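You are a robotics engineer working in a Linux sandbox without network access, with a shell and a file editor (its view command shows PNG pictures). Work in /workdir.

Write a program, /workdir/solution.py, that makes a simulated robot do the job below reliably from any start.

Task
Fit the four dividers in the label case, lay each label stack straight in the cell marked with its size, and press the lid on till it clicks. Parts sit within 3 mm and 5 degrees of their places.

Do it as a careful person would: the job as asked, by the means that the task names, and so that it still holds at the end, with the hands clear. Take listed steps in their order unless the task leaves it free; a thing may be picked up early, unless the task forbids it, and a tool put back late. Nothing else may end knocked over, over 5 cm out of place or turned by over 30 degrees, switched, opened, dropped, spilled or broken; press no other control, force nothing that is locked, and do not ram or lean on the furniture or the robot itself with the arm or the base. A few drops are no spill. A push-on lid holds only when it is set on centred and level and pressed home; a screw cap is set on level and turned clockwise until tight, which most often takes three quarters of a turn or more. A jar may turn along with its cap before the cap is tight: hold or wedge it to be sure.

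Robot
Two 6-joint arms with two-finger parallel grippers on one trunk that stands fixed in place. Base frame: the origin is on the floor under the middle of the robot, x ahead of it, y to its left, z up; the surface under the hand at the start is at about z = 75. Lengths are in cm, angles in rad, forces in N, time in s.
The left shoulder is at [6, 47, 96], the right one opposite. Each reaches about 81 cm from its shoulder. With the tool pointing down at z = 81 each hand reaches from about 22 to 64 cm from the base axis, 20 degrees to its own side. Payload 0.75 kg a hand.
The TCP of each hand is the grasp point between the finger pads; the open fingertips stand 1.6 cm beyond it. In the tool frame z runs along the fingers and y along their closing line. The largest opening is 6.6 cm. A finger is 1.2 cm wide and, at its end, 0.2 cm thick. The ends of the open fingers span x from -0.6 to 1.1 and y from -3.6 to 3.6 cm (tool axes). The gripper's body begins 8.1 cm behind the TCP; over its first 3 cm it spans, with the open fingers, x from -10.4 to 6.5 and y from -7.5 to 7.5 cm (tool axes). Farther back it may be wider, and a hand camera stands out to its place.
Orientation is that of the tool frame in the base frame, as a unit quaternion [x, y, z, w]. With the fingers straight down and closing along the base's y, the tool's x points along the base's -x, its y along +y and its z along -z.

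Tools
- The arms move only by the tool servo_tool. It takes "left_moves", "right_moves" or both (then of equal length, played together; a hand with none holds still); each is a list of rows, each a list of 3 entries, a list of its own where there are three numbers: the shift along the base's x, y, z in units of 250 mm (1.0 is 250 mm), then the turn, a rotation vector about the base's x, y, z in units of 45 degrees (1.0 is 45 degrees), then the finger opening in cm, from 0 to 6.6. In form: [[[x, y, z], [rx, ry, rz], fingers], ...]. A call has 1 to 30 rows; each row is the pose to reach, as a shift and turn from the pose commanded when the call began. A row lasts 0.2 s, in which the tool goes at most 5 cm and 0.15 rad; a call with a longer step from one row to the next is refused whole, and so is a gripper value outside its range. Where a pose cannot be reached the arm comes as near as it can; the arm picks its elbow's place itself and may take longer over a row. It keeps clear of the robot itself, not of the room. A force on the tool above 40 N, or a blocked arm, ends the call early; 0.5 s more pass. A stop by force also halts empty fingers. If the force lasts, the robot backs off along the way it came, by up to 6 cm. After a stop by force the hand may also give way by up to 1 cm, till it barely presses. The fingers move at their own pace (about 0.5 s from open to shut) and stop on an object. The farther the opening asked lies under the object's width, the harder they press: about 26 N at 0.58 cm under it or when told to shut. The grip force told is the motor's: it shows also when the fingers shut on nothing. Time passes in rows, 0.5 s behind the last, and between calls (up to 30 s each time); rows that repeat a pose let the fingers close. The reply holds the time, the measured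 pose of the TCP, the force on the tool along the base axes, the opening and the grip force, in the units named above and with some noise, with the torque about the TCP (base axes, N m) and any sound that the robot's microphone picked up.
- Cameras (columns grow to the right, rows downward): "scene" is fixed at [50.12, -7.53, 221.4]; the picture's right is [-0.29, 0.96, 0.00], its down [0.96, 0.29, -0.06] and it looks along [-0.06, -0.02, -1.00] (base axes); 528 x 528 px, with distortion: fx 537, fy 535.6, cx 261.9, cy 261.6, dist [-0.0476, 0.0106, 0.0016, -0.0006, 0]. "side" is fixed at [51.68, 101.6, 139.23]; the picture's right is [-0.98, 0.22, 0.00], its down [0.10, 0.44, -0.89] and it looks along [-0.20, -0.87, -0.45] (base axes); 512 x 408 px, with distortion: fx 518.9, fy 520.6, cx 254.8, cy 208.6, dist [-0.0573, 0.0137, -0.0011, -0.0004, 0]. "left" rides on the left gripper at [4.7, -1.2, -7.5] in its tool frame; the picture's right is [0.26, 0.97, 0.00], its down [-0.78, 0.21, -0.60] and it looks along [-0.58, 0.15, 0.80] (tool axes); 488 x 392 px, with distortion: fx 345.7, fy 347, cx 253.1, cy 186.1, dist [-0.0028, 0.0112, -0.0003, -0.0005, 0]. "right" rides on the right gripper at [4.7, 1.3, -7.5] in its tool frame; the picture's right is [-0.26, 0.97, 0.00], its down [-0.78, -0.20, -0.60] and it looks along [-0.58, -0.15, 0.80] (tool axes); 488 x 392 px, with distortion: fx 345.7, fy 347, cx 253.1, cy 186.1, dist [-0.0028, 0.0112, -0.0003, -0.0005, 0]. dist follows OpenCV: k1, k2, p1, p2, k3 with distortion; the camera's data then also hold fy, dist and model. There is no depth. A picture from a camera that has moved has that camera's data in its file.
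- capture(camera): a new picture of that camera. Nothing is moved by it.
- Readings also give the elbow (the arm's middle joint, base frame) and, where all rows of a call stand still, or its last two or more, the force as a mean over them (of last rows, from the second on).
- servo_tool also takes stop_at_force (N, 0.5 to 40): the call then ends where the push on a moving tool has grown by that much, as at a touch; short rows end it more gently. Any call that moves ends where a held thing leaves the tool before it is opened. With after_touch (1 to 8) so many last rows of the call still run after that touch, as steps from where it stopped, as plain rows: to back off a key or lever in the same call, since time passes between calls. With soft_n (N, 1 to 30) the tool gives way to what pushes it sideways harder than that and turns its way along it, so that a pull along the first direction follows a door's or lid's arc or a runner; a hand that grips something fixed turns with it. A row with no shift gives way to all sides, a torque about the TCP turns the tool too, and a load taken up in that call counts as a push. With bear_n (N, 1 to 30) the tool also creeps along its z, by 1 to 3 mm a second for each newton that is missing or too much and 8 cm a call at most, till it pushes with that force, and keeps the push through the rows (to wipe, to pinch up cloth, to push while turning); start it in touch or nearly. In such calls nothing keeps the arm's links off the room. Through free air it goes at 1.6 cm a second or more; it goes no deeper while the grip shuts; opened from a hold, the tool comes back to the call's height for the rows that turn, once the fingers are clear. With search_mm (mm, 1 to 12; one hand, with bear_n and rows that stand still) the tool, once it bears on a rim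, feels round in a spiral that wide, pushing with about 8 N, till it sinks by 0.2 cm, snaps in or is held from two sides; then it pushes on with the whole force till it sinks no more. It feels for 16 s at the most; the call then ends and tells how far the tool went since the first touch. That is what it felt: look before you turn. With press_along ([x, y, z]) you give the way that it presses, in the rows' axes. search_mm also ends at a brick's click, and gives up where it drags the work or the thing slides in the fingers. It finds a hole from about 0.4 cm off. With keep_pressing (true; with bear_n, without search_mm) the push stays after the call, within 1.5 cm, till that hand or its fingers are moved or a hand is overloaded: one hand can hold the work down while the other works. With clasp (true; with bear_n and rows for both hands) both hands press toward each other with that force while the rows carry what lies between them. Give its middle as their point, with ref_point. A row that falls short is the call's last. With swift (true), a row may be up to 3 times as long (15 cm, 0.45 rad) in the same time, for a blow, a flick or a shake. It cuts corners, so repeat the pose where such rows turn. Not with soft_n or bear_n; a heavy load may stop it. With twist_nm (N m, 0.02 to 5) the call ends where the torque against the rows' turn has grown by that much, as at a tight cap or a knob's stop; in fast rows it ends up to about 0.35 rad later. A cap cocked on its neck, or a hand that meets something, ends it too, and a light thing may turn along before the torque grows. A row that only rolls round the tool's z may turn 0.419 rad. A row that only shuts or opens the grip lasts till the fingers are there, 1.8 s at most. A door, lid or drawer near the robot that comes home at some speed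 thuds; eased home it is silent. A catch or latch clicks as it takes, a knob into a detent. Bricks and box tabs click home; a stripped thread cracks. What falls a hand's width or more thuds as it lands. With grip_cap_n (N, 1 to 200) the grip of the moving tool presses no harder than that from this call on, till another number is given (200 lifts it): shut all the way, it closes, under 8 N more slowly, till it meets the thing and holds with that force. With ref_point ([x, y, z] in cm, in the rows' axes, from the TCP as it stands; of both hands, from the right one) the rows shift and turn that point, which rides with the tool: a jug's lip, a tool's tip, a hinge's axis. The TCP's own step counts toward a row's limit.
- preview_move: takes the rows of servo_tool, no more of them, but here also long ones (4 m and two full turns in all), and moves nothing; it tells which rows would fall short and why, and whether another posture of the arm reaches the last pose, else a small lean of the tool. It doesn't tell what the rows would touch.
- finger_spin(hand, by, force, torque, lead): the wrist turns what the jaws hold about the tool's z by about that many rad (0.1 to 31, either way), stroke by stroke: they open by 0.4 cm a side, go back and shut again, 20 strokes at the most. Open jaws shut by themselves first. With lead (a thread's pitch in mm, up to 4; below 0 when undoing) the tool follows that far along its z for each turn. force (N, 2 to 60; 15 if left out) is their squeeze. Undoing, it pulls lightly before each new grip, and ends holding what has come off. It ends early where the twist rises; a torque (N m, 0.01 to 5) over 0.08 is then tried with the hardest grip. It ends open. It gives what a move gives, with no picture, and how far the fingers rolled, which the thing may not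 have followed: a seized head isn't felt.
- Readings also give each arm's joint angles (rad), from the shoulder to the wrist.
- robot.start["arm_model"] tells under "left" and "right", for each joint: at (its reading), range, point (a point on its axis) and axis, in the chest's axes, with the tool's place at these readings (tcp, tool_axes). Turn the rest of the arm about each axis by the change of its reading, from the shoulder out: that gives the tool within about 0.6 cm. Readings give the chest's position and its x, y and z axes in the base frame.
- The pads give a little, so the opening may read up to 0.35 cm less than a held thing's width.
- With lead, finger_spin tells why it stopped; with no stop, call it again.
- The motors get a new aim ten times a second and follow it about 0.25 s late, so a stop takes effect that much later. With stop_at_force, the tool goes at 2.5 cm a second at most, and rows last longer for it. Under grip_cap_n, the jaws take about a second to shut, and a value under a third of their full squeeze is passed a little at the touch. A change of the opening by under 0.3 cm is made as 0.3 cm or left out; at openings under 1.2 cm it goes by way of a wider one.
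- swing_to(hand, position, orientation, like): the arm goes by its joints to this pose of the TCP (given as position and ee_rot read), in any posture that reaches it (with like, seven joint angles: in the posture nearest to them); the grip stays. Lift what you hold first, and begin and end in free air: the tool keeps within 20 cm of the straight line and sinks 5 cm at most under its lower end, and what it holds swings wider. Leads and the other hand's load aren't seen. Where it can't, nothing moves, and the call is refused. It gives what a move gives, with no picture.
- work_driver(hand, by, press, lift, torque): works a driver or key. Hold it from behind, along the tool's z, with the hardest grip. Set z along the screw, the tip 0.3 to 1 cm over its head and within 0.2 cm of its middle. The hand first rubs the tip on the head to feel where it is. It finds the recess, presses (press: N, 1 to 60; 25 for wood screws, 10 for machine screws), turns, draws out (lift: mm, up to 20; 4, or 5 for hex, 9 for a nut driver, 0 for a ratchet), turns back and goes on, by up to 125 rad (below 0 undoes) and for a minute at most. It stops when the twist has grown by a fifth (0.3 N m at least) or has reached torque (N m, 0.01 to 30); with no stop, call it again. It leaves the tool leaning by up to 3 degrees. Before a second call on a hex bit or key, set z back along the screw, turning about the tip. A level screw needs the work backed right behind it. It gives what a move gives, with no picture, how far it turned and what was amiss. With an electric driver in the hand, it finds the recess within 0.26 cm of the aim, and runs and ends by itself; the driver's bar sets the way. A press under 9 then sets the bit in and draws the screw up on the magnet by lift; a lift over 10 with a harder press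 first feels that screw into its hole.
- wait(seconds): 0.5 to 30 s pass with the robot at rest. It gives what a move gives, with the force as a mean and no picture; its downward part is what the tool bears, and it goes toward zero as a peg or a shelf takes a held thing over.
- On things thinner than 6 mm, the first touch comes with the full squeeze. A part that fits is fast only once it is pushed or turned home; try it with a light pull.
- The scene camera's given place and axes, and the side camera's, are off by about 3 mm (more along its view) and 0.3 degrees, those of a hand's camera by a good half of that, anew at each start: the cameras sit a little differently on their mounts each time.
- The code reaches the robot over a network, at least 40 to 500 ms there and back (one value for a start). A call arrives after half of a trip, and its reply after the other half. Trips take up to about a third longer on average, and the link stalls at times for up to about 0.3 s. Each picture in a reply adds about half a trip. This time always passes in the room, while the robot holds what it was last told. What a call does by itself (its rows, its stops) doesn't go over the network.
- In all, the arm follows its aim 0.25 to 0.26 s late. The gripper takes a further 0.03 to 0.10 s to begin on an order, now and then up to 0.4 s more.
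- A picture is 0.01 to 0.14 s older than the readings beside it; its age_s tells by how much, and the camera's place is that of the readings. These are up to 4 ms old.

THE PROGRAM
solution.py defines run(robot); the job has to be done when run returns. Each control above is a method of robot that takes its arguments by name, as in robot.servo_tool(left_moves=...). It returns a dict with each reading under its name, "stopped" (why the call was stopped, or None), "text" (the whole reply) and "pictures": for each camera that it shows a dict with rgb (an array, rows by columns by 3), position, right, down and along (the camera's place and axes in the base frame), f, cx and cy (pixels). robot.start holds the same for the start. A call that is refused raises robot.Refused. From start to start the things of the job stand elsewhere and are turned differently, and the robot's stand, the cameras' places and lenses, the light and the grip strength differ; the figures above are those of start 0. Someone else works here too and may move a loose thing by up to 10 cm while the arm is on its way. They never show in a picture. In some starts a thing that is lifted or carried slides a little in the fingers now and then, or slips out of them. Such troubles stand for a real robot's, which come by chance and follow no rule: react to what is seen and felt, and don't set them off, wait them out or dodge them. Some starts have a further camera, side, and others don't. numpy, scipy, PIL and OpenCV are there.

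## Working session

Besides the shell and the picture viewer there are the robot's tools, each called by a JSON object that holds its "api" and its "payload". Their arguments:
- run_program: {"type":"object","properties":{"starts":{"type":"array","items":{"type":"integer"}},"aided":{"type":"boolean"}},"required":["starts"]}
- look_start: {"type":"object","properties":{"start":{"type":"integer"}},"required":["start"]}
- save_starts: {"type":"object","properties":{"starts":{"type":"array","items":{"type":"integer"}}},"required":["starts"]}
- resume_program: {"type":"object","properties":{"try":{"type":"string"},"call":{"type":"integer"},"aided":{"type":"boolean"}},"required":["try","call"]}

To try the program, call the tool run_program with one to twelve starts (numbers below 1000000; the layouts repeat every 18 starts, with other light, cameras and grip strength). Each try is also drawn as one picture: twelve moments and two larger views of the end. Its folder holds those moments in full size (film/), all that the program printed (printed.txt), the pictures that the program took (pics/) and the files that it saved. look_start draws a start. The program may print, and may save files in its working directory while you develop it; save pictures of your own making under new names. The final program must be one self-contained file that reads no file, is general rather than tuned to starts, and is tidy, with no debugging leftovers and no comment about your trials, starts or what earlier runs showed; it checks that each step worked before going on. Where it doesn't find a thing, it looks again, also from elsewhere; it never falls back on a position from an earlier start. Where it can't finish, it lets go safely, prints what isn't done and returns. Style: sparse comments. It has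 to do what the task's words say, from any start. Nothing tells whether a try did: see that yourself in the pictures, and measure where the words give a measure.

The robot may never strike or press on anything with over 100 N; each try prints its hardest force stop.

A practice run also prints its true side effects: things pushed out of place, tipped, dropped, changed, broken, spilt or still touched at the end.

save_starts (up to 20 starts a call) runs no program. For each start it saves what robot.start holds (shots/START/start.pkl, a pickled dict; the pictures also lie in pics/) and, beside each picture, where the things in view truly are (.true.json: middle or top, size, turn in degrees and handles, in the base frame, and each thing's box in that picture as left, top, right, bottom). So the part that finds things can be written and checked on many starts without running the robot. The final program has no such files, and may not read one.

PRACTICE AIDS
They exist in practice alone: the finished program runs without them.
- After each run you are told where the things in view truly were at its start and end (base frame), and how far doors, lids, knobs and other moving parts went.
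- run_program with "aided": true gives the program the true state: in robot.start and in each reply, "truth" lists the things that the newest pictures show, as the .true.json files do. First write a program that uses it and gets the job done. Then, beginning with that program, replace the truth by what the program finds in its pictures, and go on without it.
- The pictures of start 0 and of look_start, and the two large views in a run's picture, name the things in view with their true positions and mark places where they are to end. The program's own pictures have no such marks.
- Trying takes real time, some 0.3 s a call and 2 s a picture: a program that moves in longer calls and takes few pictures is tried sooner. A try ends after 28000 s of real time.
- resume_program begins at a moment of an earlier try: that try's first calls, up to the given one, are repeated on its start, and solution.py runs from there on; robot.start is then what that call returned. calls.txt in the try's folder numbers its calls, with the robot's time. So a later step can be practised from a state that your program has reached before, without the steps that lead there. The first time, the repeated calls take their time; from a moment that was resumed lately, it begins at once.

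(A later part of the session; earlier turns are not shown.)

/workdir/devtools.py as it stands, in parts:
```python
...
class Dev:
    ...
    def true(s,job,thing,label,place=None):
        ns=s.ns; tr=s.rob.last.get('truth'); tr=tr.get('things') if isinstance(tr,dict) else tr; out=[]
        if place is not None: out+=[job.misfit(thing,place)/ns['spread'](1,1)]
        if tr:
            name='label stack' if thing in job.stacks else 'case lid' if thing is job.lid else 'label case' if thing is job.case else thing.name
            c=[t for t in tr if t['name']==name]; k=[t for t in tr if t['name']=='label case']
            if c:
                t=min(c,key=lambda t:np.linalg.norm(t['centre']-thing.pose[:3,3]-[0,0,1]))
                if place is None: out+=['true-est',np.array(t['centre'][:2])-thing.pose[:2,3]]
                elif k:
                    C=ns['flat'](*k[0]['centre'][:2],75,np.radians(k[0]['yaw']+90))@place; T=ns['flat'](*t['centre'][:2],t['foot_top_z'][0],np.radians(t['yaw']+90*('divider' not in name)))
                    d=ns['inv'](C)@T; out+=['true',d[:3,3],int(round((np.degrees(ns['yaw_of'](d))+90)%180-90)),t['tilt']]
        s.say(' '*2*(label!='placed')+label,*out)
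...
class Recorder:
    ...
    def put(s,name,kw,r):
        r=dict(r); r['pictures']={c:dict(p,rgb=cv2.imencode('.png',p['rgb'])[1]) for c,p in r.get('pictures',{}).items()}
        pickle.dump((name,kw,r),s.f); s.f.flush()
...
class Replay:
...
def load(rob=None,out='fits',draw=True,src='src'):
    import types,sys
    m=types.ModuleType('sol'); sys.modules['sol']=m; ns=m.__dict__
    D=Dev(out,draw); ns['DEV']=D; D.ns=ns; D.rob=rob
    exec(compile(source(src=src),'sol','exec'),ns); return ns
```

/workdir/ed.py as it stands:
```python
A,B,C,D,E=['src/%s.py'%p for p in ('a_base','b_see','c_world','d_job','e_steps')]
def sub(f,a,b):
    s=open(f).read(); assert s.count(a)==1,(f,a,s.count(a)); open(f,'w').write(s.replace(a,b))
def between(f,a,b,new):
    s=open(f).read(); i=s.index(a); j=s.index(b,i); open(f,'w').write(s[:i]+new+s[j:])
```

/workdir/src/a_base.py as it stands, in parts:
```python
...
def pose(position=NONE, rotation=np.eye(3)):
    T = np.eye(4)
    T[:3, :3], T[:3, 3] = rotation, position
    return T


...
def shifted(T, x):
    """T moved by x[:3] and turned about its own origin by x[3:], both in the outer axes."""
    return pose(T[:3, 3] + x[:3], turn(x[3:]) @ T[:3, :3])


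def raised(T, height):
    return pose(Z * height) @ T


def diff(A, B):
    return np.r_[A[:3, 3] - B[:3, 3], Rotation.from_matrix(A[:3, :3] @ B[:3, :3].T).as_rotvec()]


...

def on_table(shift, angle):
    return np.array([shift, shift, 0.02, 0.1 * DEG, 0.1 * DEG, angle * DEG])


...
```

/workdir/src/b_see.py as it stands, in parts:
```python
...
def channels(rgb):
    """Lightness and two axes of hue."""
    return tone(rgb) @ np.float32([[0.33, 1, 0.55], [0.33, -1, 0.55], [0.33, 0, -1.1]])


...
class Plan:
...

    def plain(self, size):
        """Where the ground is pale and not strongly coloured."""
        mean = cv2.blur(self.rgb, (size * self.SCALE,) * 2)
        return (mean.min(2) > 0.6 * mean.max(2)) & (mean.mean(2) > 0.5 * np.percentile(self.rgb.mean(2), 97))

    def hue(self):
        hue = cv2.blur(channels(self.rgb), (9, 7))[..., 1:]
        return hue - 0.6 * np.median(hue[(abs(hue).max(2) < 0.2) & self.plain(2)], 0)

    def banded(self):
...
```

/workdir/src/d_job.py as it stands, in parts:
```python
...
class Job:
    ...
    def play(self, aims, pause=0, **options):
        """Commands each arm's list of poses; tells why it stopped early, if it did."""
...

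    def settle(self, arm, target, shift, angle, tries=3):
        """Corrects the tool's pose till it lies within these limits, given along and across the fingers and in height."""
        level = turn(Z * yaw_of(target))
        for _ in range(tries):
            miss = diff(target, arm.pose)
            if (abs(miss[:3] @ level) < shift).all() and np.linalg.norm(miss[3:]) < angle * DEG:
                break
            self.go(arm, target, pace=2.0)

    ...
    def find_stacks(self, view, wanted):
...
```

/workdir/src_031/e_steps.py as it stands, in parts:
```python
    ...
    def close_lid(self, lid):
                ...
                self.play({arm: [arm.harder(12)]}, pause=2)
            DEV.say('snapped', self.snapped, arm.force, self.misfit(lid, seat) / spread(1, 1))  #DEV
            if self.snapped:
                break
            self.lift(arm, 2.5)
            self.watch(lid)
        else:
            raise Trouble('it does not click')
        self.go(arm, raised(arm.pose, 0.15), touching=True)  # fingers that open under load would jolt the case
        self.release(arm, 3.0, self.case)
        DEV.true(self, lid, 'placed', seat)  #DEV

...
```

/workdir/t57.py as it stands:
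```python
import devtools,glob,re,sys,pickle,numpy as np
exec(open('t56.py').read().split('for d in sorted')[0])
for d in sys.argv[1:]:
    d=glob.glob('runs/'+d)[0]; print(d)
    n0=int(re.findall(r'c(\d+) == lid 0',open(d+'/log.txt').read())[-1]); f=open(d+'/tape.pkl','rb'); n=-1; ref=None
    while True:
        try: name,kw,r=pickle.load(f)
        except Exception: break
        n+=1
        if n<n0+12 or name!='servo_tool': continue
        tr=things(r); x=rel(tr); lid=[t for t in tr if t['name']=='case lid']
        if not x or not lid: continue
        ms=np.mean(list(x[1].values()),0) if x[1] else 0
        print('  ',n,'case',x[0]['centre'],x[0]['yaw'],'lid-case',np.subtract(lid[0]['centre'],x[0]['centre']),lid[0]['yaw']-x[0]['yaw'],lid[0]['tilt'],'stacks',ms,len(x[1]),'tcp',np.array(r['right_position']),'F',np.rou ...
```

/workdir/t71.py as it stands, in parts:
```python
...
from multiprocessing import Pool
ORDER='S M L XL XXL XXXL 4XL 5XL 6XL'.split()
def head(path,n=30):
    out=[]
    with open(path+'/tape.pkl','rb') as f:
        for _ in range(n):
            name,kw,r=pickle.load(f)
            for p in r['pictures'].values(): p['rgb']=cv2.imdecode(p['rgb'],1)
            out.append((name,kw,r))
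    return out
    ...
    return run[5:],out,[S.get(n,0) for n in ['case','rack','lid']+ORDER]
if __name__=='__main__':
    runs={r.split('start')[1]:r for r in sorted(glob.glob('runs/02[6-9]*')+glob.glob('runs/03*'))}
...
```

```bash
cd /workdir; diff -r src src_031 | head -70; cat > t72.py <<'E'
import pickle,glob,types
from t71 import *
runs={r.split('start')[1]:r for r in sorted(glob.glob('runs/02[6-9]*')+glob.glob('runs/03*'))}
data=[]
for run in runs.values():
    t=head(run); sc=[r for n,k,r in t if k.get('camera')=='scene']
    if len(sc)<2 or not t[0][2].get('truth'): continue
    data.append((run[5:],t[0][2],sc[1]))
pickle.dump(data,open('t72.pkl','wb')); print(len(data))
E
export OMP_NUM_THREADS=1; python t72.py
```

```text
diff -r src/a_base.py src_031/a_base.py
33c33
<     'XXXL': ((108, 65, 165), (0, -1)), 'XXL': ((230, 125, 40), (0, 0)), 'XL': ((205, 50, 48), (0, 1)),
---
>     'XXXL': ((115, 65, 165), (0, -1)), 'XXL': ((230, 125, 40), (0, 0)), 'XL': ((205, 50, 48), (0, 1)),
diff -r src/b_see.py src_031/b_see.py
31,45d30
< def white_balance(pixels):
<     """Gains that make the commonest hue among these pixels grey."""
<     pixels = pixels[(pixels.min(1) > 3) & (pixels.max(1) < 235)]
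<     pixels = pixels[::len(pixels) // 3000 + 1]
<     hues = np.log(pixels) @ HUE
<     near = (np.linalg.norm(hues[:, None] - hues[::10], axis=2) < 0.1) * pixels.mean(1, keepdims=True)
<     return np.exp(-np.average(hues, 0, near[:, near.sum(0).argmax()])).astype(np.float32)
< 
< 
< def balanced(raw, gains):
<     """A channel that was cut off is taken to be as bright as the brightest."""
<     rgb, cut = raw * gains, np.clip((raw - 235) / 15, 0, 1)
<     return np.minimum(rgb + cut * (rgb.max(-1, keepdims=True) - rgb), 255)
< 
< 
48c33
<         self.camera, self.rgb = camera, balanced(picture['rgb'].astype(np.float32), camera.gains)
---
>         self.camera, self.rgb = camera, picture['rgb'].astype(np.float32)
diff -r src/c_world.py src_031/c_world.py
48,59d47
< class Camera(Body):
<     def __init__(self, world, parent, mount):
<         super().__init__(world, 'camera', parent=parent, local=mount)
<         self.gains = np.ones(3, np.float32)
< 
<     def balance(self, picture, grey=()):
<         """Takes out the colour cast, going by the grey hulls on the parent or else by the whole picture."""
<         view = View(picture, self)
<         view.cover(self.parent.pose, grey)
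<         self.gains = white_balance(view.sharp[view.mask == view.mask.max()])
< 
< 
108c96
<         bleached = np.minimum(rgb.max(1), self.inner.max(1)) > 215
---
>         bleached = (rgb.max(1) > 245) & (self.inner.max(1) > 220)
276c264
<         self.camera = Camera(world, self, mount)
---
>         self.camera = Body(world, 'camera', parent=self, local=mount)
281d268
<         self.camera.balance(robot.start['pictures'][name], finger_hulls(self.gap))
diff -r src/d_job.py src_031/d_job.py
11,12c11
<         self.scene = Camera(self.world, self.world.table, mount)
<         self.scene.balance(scene)
---
>         self.scene = Body(self.world, 'camera', parent=self.world.table, local=mount)
38
```

```bash
cd /workdir; cat > t73.py <<'E'
import pickle,types,sys,copy
from devtools import *
ORDER='S M L XL XXL XXXL 4XL 5XL 6XL'.split()
data=pickle.load(open('t72.pkl','rb'))
def tint(r,cast):
    r=dict(r); r['pictures']={c:dict(p,rgb=np.clip(p['rgb']*np.exp(cast),0,255).astype(np.uint8)) for c,p in r['pictures'].items()}; return r
def test(src,cast,show=.45,crops=None):
    ns=load(None,out='/tmp/f',draw=False,src=src); S=[]
    for name,start,r in data:
        said=[]; ns['DEV'].say=lambda *a:said.append(a)
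        start,r=tint(start,cast),tint(r,cast); tr=r['truth']; tr=tr.get('things') if isinstance(tr,dict) else tr
        job=ns['Job'](types.SimpleNamespace(start=start)); v=ns['View'](r['pictures']['scene'],job.scene)
        K=[t for t in tr if t['name']=='label case'][0]; T=[x for x in tr if x['name']=='label stack']
        job.case.put(ns['flat'](*K['centre'][:2],75,np.radians(K['yaw']+90)),ns['on_table'](1,1))
        f=job.find_stacks(v,job.stacks); sc={a[0]:a[1] for a in said}; S.append([sc.get(n,0) for n in ORDER]); out=[]
        plan=ns['Plan'](v,77.5); hue=plan.hue()
        for b in job.stacks:
            t=np.array(T[ORDER.index(b.name)]['centre'][:2]) if len(T)==9 else None
            e=np.linalg.norm(t-b.pose[:2,3]) if b in f and t is not None else 0
            if sc.get(b.name,0)<show or e>2.3:
                at=tuple(np.int32(((b.pose[:2,3] if b in f else t)-plan.ORIGIN)*4)) if b in f or t is not None else (0,0)
                out.append(f"{b.name}:{sc.get(b.name,0):.2f}{'!'*int(e>2.3)} {hue[at]} {cv2.blur(plan.rgb,(9,7))[at].round()}")
        if out and show>0:
            print('  ',name,getattr(job.scene,'gains',''),*out)
            if crops is not None:
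                c=np.int32((np.mean([x['centre'][:2] for x in T],0)-plan.ORIGIN)*4); crops.append(cv2.resize(np.pad(plan.rgb,((50,50),(60,60),(0,0)))[c[0]:c[0]+100,c[1]:c[1]+120].astype(np.uint8),None,fx=2.5,fy=2.5))
    S=np.array(S); print(src,cast,'missing',(S==0).any(1).sum(),'\n  min',S.min(0),'\n  p10',np.percentile(S,10,axis=0),flush=True)
if __name__=='__main__':
    crops=[]
    for a in eval(sys.argv[1]): test(*a,crops=crops)
    if crops:
        crops=crops[:18]; crops+=[crops[0]*0]*(-len(crops)%6); cv2.imwrite('m1.png',np.vstack([np.hstack(crops[i:i+6]) for i in range(0,len(crops),6)])[:,:,::-1])
E
export OMP_NUM_THREADS=1; time python t73.py "[('src',(0,0,0)),('src',(-.6,.12,.48),.3)]"
```

```text
   027_start1221 [1. 1. 1.] M:0.00 [-0.04 -0.01] [90. 94. 90.] 6XL:0.00 [-0.01 -0.02] [207. 208. 207.] 4XL:0.00 [ 0.26 -0.02] [207. 155. 179.]
   028_start3000 [0.95 1.   1.05] 6XL:0.39 [-0.02 -0.06] [213. 217. 222.]
   028_start3002 [0.95 0.99 1.06] 6XL:0.43 [-0.02 -0.05] [194. 197. 204.]
   028_start3006 [0.95 0.99 1.07] 6XL:0.35 [-0.03 -0.07] [200. 204. 211.]
   030_start3013 [0.96 0.99 1.05] XL:0.30 [0.05 0.02] [243. 231. 234.]
   029_start3015 [0.92 0.99 1.1 ] 6XL:0.39 [-0.01 -0.06] [187. 188. 196.]
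   030_start3026 [0.96 1.   1.05] 6XL:0.35 [-0.03 -0.07] [198. 203. 208.] 4XL:0.42 [ 0.21 -0.06] [182. 142. 165.]
src (0, 0, 0) missing 1 
  min [0.56 0.   0.57 0.3  0.53 0.59 0.   0.57 0.  ] 
  p10 [0.6  0.56 0.61 0.64 0.56 0.6  0.52 0.59 0.39]
   027_start1221 [1.84 0.89 0.61] L:0.29 [-0.35 -0.33] [102. 148. 170.] M:0.00 [-0.04  0.02] [90. 93. 90.] 6XL:0.00 [-0.01  0.  ] [208. 208. 208.] 4XL:0.00 [ 0.26 -0.11] [208. 154. 201.]
   028_start3000 [1.73 0.88 0.65] L:0.25 [-0.37 -0.36] [102. 152. 177.] 4XL:0.29 [ 0.23 -0.1 ] [209. 163. 204.]
   028_start3004 [1.84 0.89 0.61] L:0.29 [-0.38 -0.41] [ 90. 137. 166.] 4XL:0.25 [ 0.29 -0.11] [207. 150. 198.]
   028_start3005 [1.7  0.89 0.66] XL:0.00 [ 0.24 -0.09] [230. 177. 221.] 6XL:0.00 [-0.01 -0.01] [207. 210. 210.] 4XL:0.00 [ 0.19 -0.09] [201. 162. 198.]
   029_start3008 [1.93 0.89 0.58] L:0.26 [-0.31 -0.27] [106. 145. 161.] 4XL:0.21 [ 0.31 -0.14] [225. 157. 219.]
   029_start3009 [1.89 0.89 0.6 ] L:0.24 [-0.32 -0.28] [111. 155. 171.] XL:0.00 [ 0.21 -0.11] [239. 191. 237.] 6XL:0.00 [-0. -0.] [232. 232. 232.] 4XL:0.00 [ 0.24 -0.12] [228. 175. 225.]
   029_start3011 [1.77 0.89 0.64] XL:0.00 [ 0.15 -0.08] [235. 199. 234.] 6XL:0.00 [-0.01 -0.01] [211. 214. 214.] 4XL:0.00 [ 0.24 -0.1 ] [208. 159. 203.]
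   030_start3013 [1.76 0.88 0.64] XL:0.00 [ 0.07 -0.  ] [229. 214. 223.] 6XL:0.00 [-0.   -0.01] [201. 202. 202.] 4XL:0.00 [ 0.18 -0.05] [193. 160. 185.]
   030_start3014 [1.86 0.9  0.6 ] L:0.00 [-0.4  -0.32] [ 97. 151. 165.] XXXL:0.23 [ 0.24 -0.14] [184. 141. 186.] 6XL:0.00 [-0.  0.] [217. 216. 216.] 4XL:0.00 [ 0.16 -0.07] [216. 182. 213.]
   029_start3016 [1.91 0.88 0.6 ] 4XL:0.29 [ 0.34 -0.11] [193. 129. 179.]
   030_start3018 [1.85 0.9  0.6 ] L:0.24 [-0.37 -0.35] [ 95. 141. 163.] 4XL:0.26 [ 0.24 -0.11] [205. 155. 200.]
   030_start3019 [1.89 0.88 0.6 ] 4XL:0.20 [ 0.32 -0.13] [204. 140. 194.]
   030_start3022 [1.82 0.9  0.61] L:0.29 [-0.36 -0.35] [103. 150. 174.] 4XL:0.26 [ 0.26 -0.11] [210. 158. 204.]
   030_start3024 [1.81 0.9  0.61] L:0.27 [-0.36 -0.36] [ 96. 142. 167.] 6XL:0.00 [-0.  0.] [206. 206. 206.] 4XL:0.00 [ 0.31 -0.14] [215. 152. 210.]
   030_start3025 [1.8  0.88 0.63] L:0.29 [-0.35 -0.35] [ 99. 144. 169.] XL:0.00 [0.39 0.06] [224. 146. 174.] 6XL:0.00 [-0.02 -0.01] [187. 190. 190.] 4XL:0.00 [ 0.19 -0.08] [187. 150. 183.]
   031_start3029 [1.94 0.9  0.58] L:0.29 [-0.35 -0.33] [ 96. 140. 159.] 6XL:0.00 [-0. -0.] [217. 216. 217.] 4XL:0.00 [ 0.28 -0.15] [214. 154. 212.]
   031_start3031 [1.86 0.88 0.61] 4XL:0.21 [ 0.28 -0.12] [207. 150. 201.]
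   031_start3035 [1.82 0.89 0.62] 4XL:0.28 [ 0.31 -0.11] [200. 140. 189.]
   031_start3038 [1.8  0.89 0.62] 4XL:0.23 [ 0.29 -0.11] [198. 143. 189.]
   031_start3040 [1.79 0.89 0.63] L:0.27 [-0.32 -0.3 ] [110. 155. 175.] XXXL:0.47! [ 0.13 -0.07] [242. 211. 241.] XL:0.00 [ 0.16 -0.06] [231. 196. 226.] 6XL:0.00 [-0. -0.] [206. 206. 207.] 4XL:0.00 [ 0.18 -0.07] [194. 158. 188.]
   031_start3058 [1.82 0.89 0.61] 4XL:0.29 [ 0.31 -0.12] [211. 150. 203.]
src (-0.6, 0.12, 0.48) missing 10 
  min [0.4  0.   0.   0.   0.53 0.23 0.   0.57 0.  ] 
  p10 [0.58 0.54 0.26 0.   0.56 0.39 0.   0.58 0.  ]
real	0m37.539s
user	0m36.466s
sys	0m1.136s
```

View /workdir/m1.png

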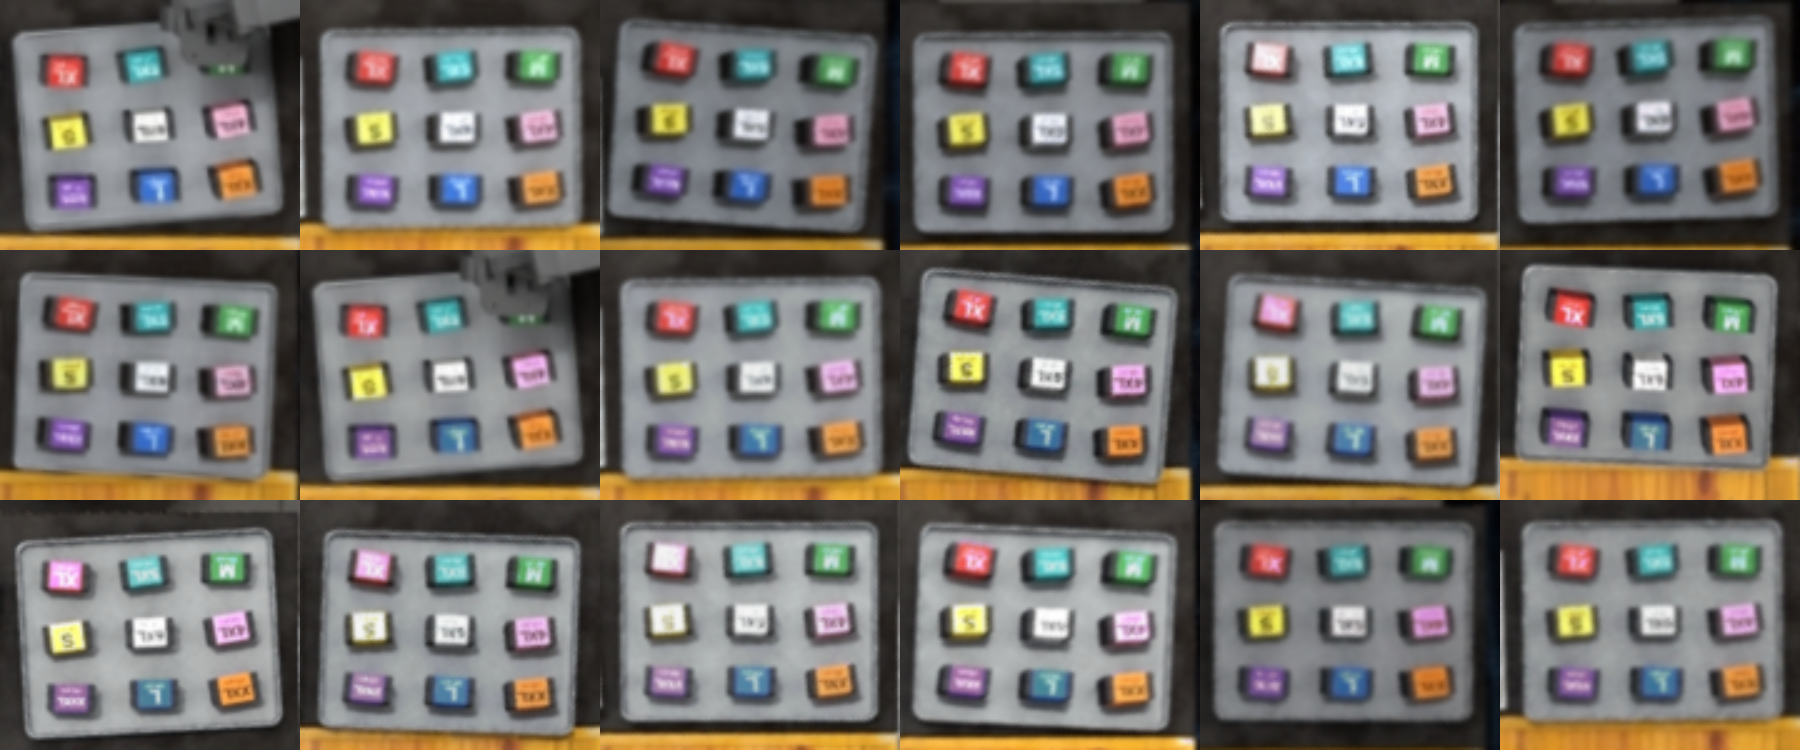

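```bash
cd /workdir; python - <<'E'
from ed import *
sub(B,'''        hue = cv2.blur(channels(self.rgb), (9, 7))[..., 1:]
        return hue - 0.6 * np.median(hue[(abs(hue).max(2) < 0.2) & self.plain(2)], 0)
''','''        return cv2.blur(channels(self.rgb), (9, 7))[..., 1:]
''')
E
export OMP_NUM_THREADS=1; time python t73.py "[('src',(0,0,0)),('src',(-.25,.03,.22),0),('src',(.3,0,-.3),0),('src',(-.6,.12,.48),0)]"
```

```text
   027_start1221 [1. 1. 1.] M:0.00 [-0.03  0.01] [90. 94. 90.] 6XL:0.00 [-0.  0.] [207. 208. 207.] 4XL:0.00 [0.26 0.  ] [207. 155. 179.]
   030_start3013 [0.96 0.99 1.05] XL:0.29 [0.05 0.01] [243. 231. 234.]
src (0, 0, 0) missing 1 
  min [0.57 0.   0.57 0.29 0.53 0.58 0.   0.57 0.  ] 
  p10 [0.6  0.55 0.61 0.64 0.56 0.61 0.55 0.59 0.53]
src (-0.25, 0.03, 0.22) missing 2 
  min [0.56 0.   0.35 0.   0.53 0.44 0.   0.57 0.  ] 
  p10 [0.6  0.56 0.59 0.62 0.56 0.61 0.41 0.59 0.51]
src (0.3, 0, -0.3) missing 2 
  min [0.55 0.   0.57 0.   0.32 0.28 0.   0.57 0.  ] 
  p10 [0.59 0.41 0.61 0.5  0.48 0.46 0.46 0.59 0.53]
src (-0.6, 0.12, 0.48) missing 11 
  min [0.4  0.   0.   0.   0.53 0.21 0.   0.57 0.  ] 
  p10 [0.58 0.54 0.27 0.   0.56 0.38 0.   0.58 0.  ]
real	1m3.599s
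user	1m1.899s
sys	0m1.919s
```

```bash
cd /workdir; cat t32.py | head -40; export OMP_NUM_THREADS=1; python t57.py 031_start3040 | tail -40
```

```text
# caches plans for the stack finder
import devtools,pickle,numpy as np,types,cv2,sys,glob,json
ns=devtools.load(None,'/tmp/fits',draw=False); globals().update({k:v for k,v in ns.items() if not k.startswith('__')})
out=[]
def add(name,pic,cam,mask,tr,loose=None):
    if cam is None: cam=pose(pic['position'],np.c_[pic['right'],pic['down'],pic['along']])
    T=np.array([t['centre'][:2] for t in tr if t['name']=='label stack']); K=[t for t in tr if t['name']=='label case']
    if len(T)==9 and K: out.append(dict(name=name,pic=pic,cam=cam,mask=mask,T=T,case=flat(*K[0]['centre'][:2],75,np.radians(K[0]['yaw']+90)),loose=loose,yaw=[t['yaw']+90 for t in tr if t['name']=='label stack']))
for d in sorted(glob.glob('shots/*'),key=lambda d:int(d.split('/')[1])):
    st=pickle.load(open(d+'/start.pkl','rb')); add(d,st['pictures']['scene'],None,None,json.load(open(d+'/pics/000_scene.true.json'))['things'])
for r in pickle.load(open('t27.pkl','rb')):
    inside=[n for n,_ in r['inside']]
    if r['scene']: add(r['run'][9:]+'_%d'%r['n'],r['pic']['scene'],r['cam'],None,r['truth'],[n for n in SIZES if n not in inside])
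for d in sorted(glob.glob('runs/023_*')):
    R=pickle.load(open(d+'/ov.pkl','rb'))
    for r in R[:4]: add(d[-4:]+r['tag'],list(r['pic'].values())[0],r['cam'],r['mask'],R[0]['truth'])
pickle.dump(out,open('t32.pkl','wb')); print(len(out))
runs/031_start3040
   530 case [48.7, -11.7, 76.5] -94.0 lid-case [ 0.4 -0.2  5. ] -1.0 0 stacks [-0.02  0.09] 9 tcp [ 49.05 -12.29  82.78] F [1. 2. 1.] rows 6 [-0.02 -0.25 -2.11] False
   532 case [48.7, -11.7, 76.5] -94.0 lid-case [-0.1  0.   3.7] 0.0 1 stacks [-0.02  0.09] 9 tcp [ 48.54 -12.09  81.54] F [1. 1. 2.] rows 2 [-0.48  0.4  -1.14] False
   534 case [48.7, -11.7, 76.5] -94.0 lid-case [-0.1  0.   3.3] 0.0 0 stacks [-0.02  0.09] 9 tcp [ 48.51 -12.1   81.09] F [1. 1. 1.] rows 2 [ 0.07 -0.02 -0.43] False
   535 case [48.7, -11.7, 76.5] -94.0 lid-case [-0.2  0.   3.1] 0.0 0 stacks [-0.02  0.09] 9 tcp [ 48.45 -12.11  80.88] F [-3. -1. -0.] rows 2 [ 0.08  0.06 -0.  ] False
   536 case [48.7, -11.7, 76.5] -94.0 lid-case [-0.1  0.1  3.1] 0.0 0 stacks [-0.02  0.09] 9 tcp [ 48.5  -11.99  80.87] F [-2. -2.  1.] rows 2 [ 0.13  0.06 -0.  ] False
   537 case [48.7, -11.6, 76.5] -94.0 lid-case [0.1 0.  3. ] 0.0 1 stacks [-0. -0.] 9 tcp [ 48.65 -12.01  80.82] F [3. 1. 1.] rows 2 [ 0.08 -0.04 -0.  ] False
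   538 case [48.7, -11.6, 76.5] -94.0 lid-case [ 0.  -0.1  2.8] 0.0 0 stacks [-0. -0.] 9 tcp [ 48.62 -12.09  80.58] F [-6. -4. -0.] rows 3 [ 0.06 -0.08 -0.33] False
   539 case [48.7, -11.7, 76.5] -94.0 lid-case [0.  0.  2.7] 0.0 0 stacks [-0.02  0.09] 9 tcp [ 48.62 -12.09  80.45] F [1. 1. 3.] rows 2 [-0.25 -0.2  -0.68] False
   540 case [48.7, -11.7, 76.5] -94.0 lid-case [0.  0.  2.6] 0.0 0 stacks [-0.02  0.09] 9 tcp [ 48.65 -12.09  80.42] F [ 0. -0. 10.] rows 2 [-0.26 -0.2  -0.68] False
   541 case [48.7, -11.7, 76.5] -94.0 lid-case [0.  0.  2.6] 0.0 0 stacks [-0.02  0.09] 9 tcp [ 48.67 -12.09  80.39] F [-4. -4. 16.] rows 2 [-0.26 -0.21 -0.67] False
   542 case [48.7, -11.7, 76.5] -94.0 lid-case [0.  0.  2.5] 0.0 0 stacks [-0.02  0.09] 9 tcp [ 48.66 -12.07  80.3 ] F [ 5.  4. 21.] rows 2 [-0.27 -0.21 -0.67] True
   543 case [48.9, -11.5, 77.0] -94.0 lid-case [0.  0.  2.6] 0.0 0 stacks [0.02 0.03] 9 tcp [ 48.83 -11.9   80.86] F [-4. -2. -4.] rows 1 [1.44 1.05 4.24] False
   544 case [49.0, -11.4, 76.5] -94.0 lid-case [0.  0.  2.5] 0.0 0 stacks [-0.05 -0.01] 9 tcp [ 48.93 -11.86  80.94] F [ 1.  0. -1.] rows 2 [0. 0. 0.] False
   545 case [49.0, -11.4, 76.5] -94.0 lid-case [0.  0.  2.5] 0.0 0 stacks [-0.05 -0.01] 9 tcp [ 49.17 -11.73  84.01] F [ 5.  3. -2.] rows 4 [0.22 0.18 3.5 ] False
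   546 case [49.0, -11.4, 76.5] -94.0 lid-case [0.  0.  2.5] 0.0 0 stacks [-0.05 -0.01] 9 tcp [ 49.23 -11.7   84.3 ] F [ 4.  2. -3.] rows 0 [0 0 0] False
   547 case [49.0, -11.4, 76.5] -94.0 lid-case [0.  0.  2.5] 0.0 0 stacks [-0.05 -0.01] 9 tcp [ 49.24 -11.7   84.35] F [ 3.  2. -1.] rows 0 [0 0 0] False
   548 case [49.0, -11.4, 76.5] -94.0 lid-case [0.  0.  2.5] 0.0 0 stacks [-0.05 -0.01] 9 tcp [  2.74 -21.98 101.21] F [-1.  2.  2.] rows 21 [-46.93 -10.72  14.92] False
```

```bash
cd /workdir; export OMP_NUM_THREADS=1; for r in 031_start3031 031_start3035 031_start3038; do python t57.py $r | grep -A3 -B1 True | cut -c1-190; echo; done; python t56.py 031; cat t56.py
```

```text
   466 case [49.2, -15.7, 76.5] -87.0 lid-case [0.  0.  2.6] 0.0 0 stacks [0.   0.06] 9 tcp [ 48.99 -15.61  80.34] F [ 2.  1. 27.] rows 2 [-0.29 -0.2  -0.61] False
   467 case [49.2, -15.7, 76.5] -87.0 lid-case [0.  0.  2.5] 0.0 0 stacks [-0.02  0.06] 9 tcp [ 49.05 -15.61  80.24] F [ 4.  3. 30.] rows 2 [-0.3  -0.21 -0.6 ] True
   468 case [49.2, -15.7, 76.5] -86.0 lid-case [0.  0.  2.6] -1.0 0 stacks [-0.04  0.04] 9 tcp [ 48.97 -15.63  80.32] F [ 6.  4. -5.] rows 2 [2.07 1.47 5.35] False
   469 case [49.1, -15.7, 76.5] -86.0 lid-case [0.  0.  2.5] -1.0 0 stacks [0.06 0.03] 9 tcp [ 48.94 -15.63  80.35] F [ 1.  2. -2.] rows 2 [0. 0. 0.] False
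   470 case [49.1, -15.7, 76.5] -86.0 lid-case [0.  0.  2.5] -1.0 0 stacks [0.06 0.03] 9 tcp [ 48.94 -15.62  83.15] F [ 0.  0. -3.] rows 4 [0.03 0.12 3.19] False

   527 case [49.0, -11.5, 76.5] -99.0 lid-case [-0.1  0.   2.6] 0.0 0 stacks [-0.12 -0.04] 9 tcp [ 49.02 -11.39  80.19] F [-1. -1. 17.] rows 2 [-0.26 -0.22 -0.69] False
   528 case [48.9, -11.5, 76.5] -99.0 lid-case [0.  0.  2.5] 0.0 0 stacks [-0.02 -0.04] 9 tcp [ 49.   -11.41  80.08] F [-0.  0. 18.] rows 2 [-0.27 -0.23 -0.68] True
   529 case [48.9, -11.6, 76.5] -99.0 lid-case [0.  0.  2.6] 0.0 0 stacks [-0.11 -0.04] 9 tcp [ 48.92 -11.47  80.15] F [ 0. -1. -6.] rows 1 [1.33 1.12 4.35] False
   530 case [48.9, -11.6, 76.5] -99.0 lid-case [0.  0.  2.5] 0.0 0 stacks [-0.04 -0.01] 9 tcp [ 48.99 -11.46  80.2 ] F [ 3.  3. -2.] rows 2 [0. 0. 0.] False
   531 case [48.9, -11.6, 76.5] -99.0 lid-case [0.  0.  2.5] 0.0 0 stacks [-0.04 -0.01] 9 tcp [ 48.97 -11.48  82.85] F [-0.  1. -4.] rows 4 [-0.03 -0.09  2.97] False

   516 case [47.4, -10.3, 76.5] -90.0 lid-case [0.  0.1 2.6] -1.0 0 stacks [-0.03  0.04] 9 tcp [ 47.26 -10.34  82.26] F [ 2.  1. 21.] rows 2 [-0.24 -0.22 -0.67] False
   517 case [47.4, -10.3, 76.5] -90.0 lid-case [0.  0.  2.5] -1.0 0 stacks [-0.03  0.03] 9 tcp [ 47.25 -10.4   81.95] F [ 1.  1. 21.] rows 2 [-0.25 -0.22 -0.67] True
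   518 case [47.3, -10.3, 76.5] -90.0 lid-case [0.  0.  2.6] -1.0 0 stacks [ 0.   -0.01] 9 tcp [ 47.2  -10.44  82.  ] F [ 0.  1. -6.] rows 2 [1.51 1.3  4.88] False
   519 case [47.3, -10.3, 76.5] -90.0 lid-case [0.  0.  2.5] -1.0 0 stacks [-0.02 -0.03] 9 tcp [ 47.31 -10.38  82.29] F [ 0. -0. -3.] rows 2 [0. 0. 0.] False
   520 case [47.3, -10.3, 76.5] -90.0 lid-case [0.  0.  2.5] -1.0 0 stacks [-0.02 -0.03] 9 tcp [ 47.34 -10.34  85.  ] F [-0.  1. -3.] rows 4 [ 0.02 -0.01  3.19] False

031_start3031 case moved [-0.1  0. ] 1.0 mean shift [ 0.05 -0.03] worst 0.16 -> 0.18 9
031_start3035 case moved [0. 0.] 0.0 mean shift [ 0.04 -0.05] worst 0.19 -> 0.19 9
031_start3038 case moved [-0.1  0. ] 0.0 mean shift [ 0.   -0.08] worst 0.22 -> 0.28 9
031_start3040 case moved [0.3 0.3] 0.0 mean shift [-0.04 -0.1 ] worst 0.17 -> 0.23 9
import devtools,glob,re,sys,pickle,numpy as np
np.set_printoptions(precision=2,suppress=True,linewidth=200)
def things(r):
    tr=r.get('truth'); return (tr['things'] if isinstance(tr,dict) else tr) if tr else []
def rel(tr):
    c=[t for t in tr if t['name']=='label case']
    if not c: return None
    c=c[0]; a=np.radians(c['yaw']+90); R=np.array([[np.cos(a),-np.sin(a)],[np.sin(a),np.cos(a)]]); out={}
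    for t in tr:
        if t['name']=='label stack':
            p=(np.array(t['centre'][:2])-c['centre'][:2])@R; k=np.round(p/(5.1,6.1))
            if abs(k).max()<=1: out[tuple(k.astype(int))]=p-k*(5.1,6.1)
    return c,out
for d in sorted(sum([glob.glob(f'runs/{a}_*') for a in sys.argv[1:]],[])):
    m=re.findall(r'c(\d+) == lid 0',open(d+'/log.txt').read())
    if not m: continue
    n0=int(m[0]); f=open(d+'/tape.pkl','rb'); T=[]
    while True:
        try: T.append(rel(things(pickle.load(f)[2])))
        except Exception: break
    S=[x for x in T[n0-3:] if x and len(x[1])>=7]
    if not S: continue
    (c0,a),(c1,b)=S[0],S[-1]; ks=[k for k in a if k in b]
    print(d[5:],'case moved',np.subtract(c1['centre'],c0['centre'])[:2],c1['yaw']-c0['yaw'],'mean shift',np.mean([b[k]-a[k] for k in ks],0),'worst %.2f -> %.2f'%tuple(max(np.hypot(*v) for v in q.values()) for q in (a,b)),len(b))
```

```bash
cd /workdir; python - <<'E'
from ed import *
sub(D,'''    def settle(self, arm, target''','''    def ease(self, arm):
        """Takes a push off slowly."""
        way = diff(arm.plan([raised(arm.pose, 0.1)], 1.0)[-1], arm.aim)
        self.play({arm: [shifted(arm.aim, way * share) for share in (0.2, 0.4, 0.55, 0.7, 0.8, 0.9, 0.95, 1)]}, pause=1)

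    def settle(self, arm, target''')
sub(E,'''        self.go(arm, raised(arm.pose, 0.15), touching=True)  # fingers that open under load would jolt the case
''','''        self.ease(arm)  # fingers that open under load would jolt the case
''')
sub(B,'''    def plain(self, size):
        """Where the ground is pale and not strongly coloured."""
        mean = cv2.blur(self.rgb, (size * self.SCALE,) * 2)
''','''    def plain(self, size):
        """Where the ground is pale and not strongly coloured."""
        mean = cv2.blur(self.rgb, (size * self.SCALE,) * 2)
''')
E
cat solution.py exp.py; export OMP_NUM_THREADS=1; cat > t74.py <<'E'
import sys
from devtools import *
rob=Replay(sys.argv[1]); ns=load(rob,out='/tmp/f',draw=False); ns['DEV'].quiet=True
try: ns['run'](rob)
except End as e: print('END',e)
E
python t74.py runs/031_start3058 | head -30; python t74.py runs/031_start3029 | tail -12
```

```text
import sys; sys.path.insert(0,'/workdir')
import devtools, contextlib, traceback
def run(robot):
    rob=devtools.Recorder(robot); ns=devtools.load(rob); e={}
    with open('log.txt','w') as f, contextlib.redirect_stdout(f):
        try:
            exec(open('/workdir/exp.py').read(),e); e['main'](ns,rob)
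        except Exception: traceback.print_exc(file=f)
def main(ns,robot):
    ns['run'](robot); robot.capture(camera='scene')
case 0.75 [ 53.5 -11. ] 0.0
c4 == case 0
  fit1 r finge n58 share 0.68 0.48 rms 0.17 sur 1 hue 1.00 
  fit2 r finge n58 share 0.69 0.49 rms 0.19 sur 1 hue 1.00 
  fit3 r case n799 share 0.98 0.97 rms 0.24 sur 2 hue 1.00 
  fit4 l finge n58 share 0.66 0.50 rms 0.23 sur 2 hue 1.00 
  fit5 l finge n58 share 0.64 0.48 rms 0.13 sur 2 hue 1.00 
  fit6 l finge n58 share 0.66 0.50 rms 0.21 sur 2 hue 1.00 
  fit7 l finge n58 share 0.64 0.48 rms 0.14 sur 2 hue 1.00 
  fit8 l case n1046 share 0.97 0.96 rms 0.43 sur 5 hue 1.00 
  fit9 r finge n58 share 0.67 0.53 rms 0.21 sur 0 hue 1.00 
  fit10 r case n629 share 0.98 0.97 rms 0.24 sur 1 hue 1.00 
  fit11 l finge n58 share 0.77 0.69 rms 0.14 sur 1 hue 1.00 
  fit12 l case n1034 share 0.93 0.91 rms 0.41 sur 1 hue 1.00 
rack 0.83 [ 52.75 -31.  ] 0.0
lid 0.86 [ 52.75 -49.  ] 0.0
L 0.79 [61.75 14.25] -6.0
M 0.74 [50.25 23.  ] -12.0
S 0.72 [55.    6.25] 0.0
XXXL 0.76 [61.  6.] -12.0
XXL 0.78 [62.5  22.25] 0.0
XL 0.75 [49.  7.] -12.0
6XL 0.76 [55.75 14.5 ] -6.0
5XL 0.75 [49.75 14.75] -6.0
4XL 0.76 [56.5 22.5] 0.0
c16 == long divider 0
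draw -3.0
END diverged at 19: servo_tool None vs capture right
  down [-0.04  0.06  0.27  0.13  0.29 -0.02] 0.46
  fit99 l case n301 share 0.92 0.83 rms 0.31 sur 0 hue 1.00 
  fit100 l 6XL n46 share 1.00 1.00 rms 0.35 sur 0 hue 1.00 
placed [ 0.01  0.07  0.01 -0.    0.   -0.04] true [0.01 0.01 0.  ] 0 0
c286 == XXXL 0
pass left 111.22 [ 90. -10.  25.] -25.0
  fit101 l XXXL n76 share 0.88 0.88 rms 0.49 sur 1 hue 1.00 
  fit102 l XXXL n76 share 0.90 0.90 rms 0.63 sur 0 hue 1.00 
  pick true-est [-1.2  -0.55]
  fit103 l XXXL n31 share 0.88 0.58 rms 0.37 sur 1 hue 1.00 
  fit104 r XXXL n76 share 0.96 0.94 rms 0.38 sur 0 hue 1.00 
END diverged at 305: servo_tool None vs capture scene
```

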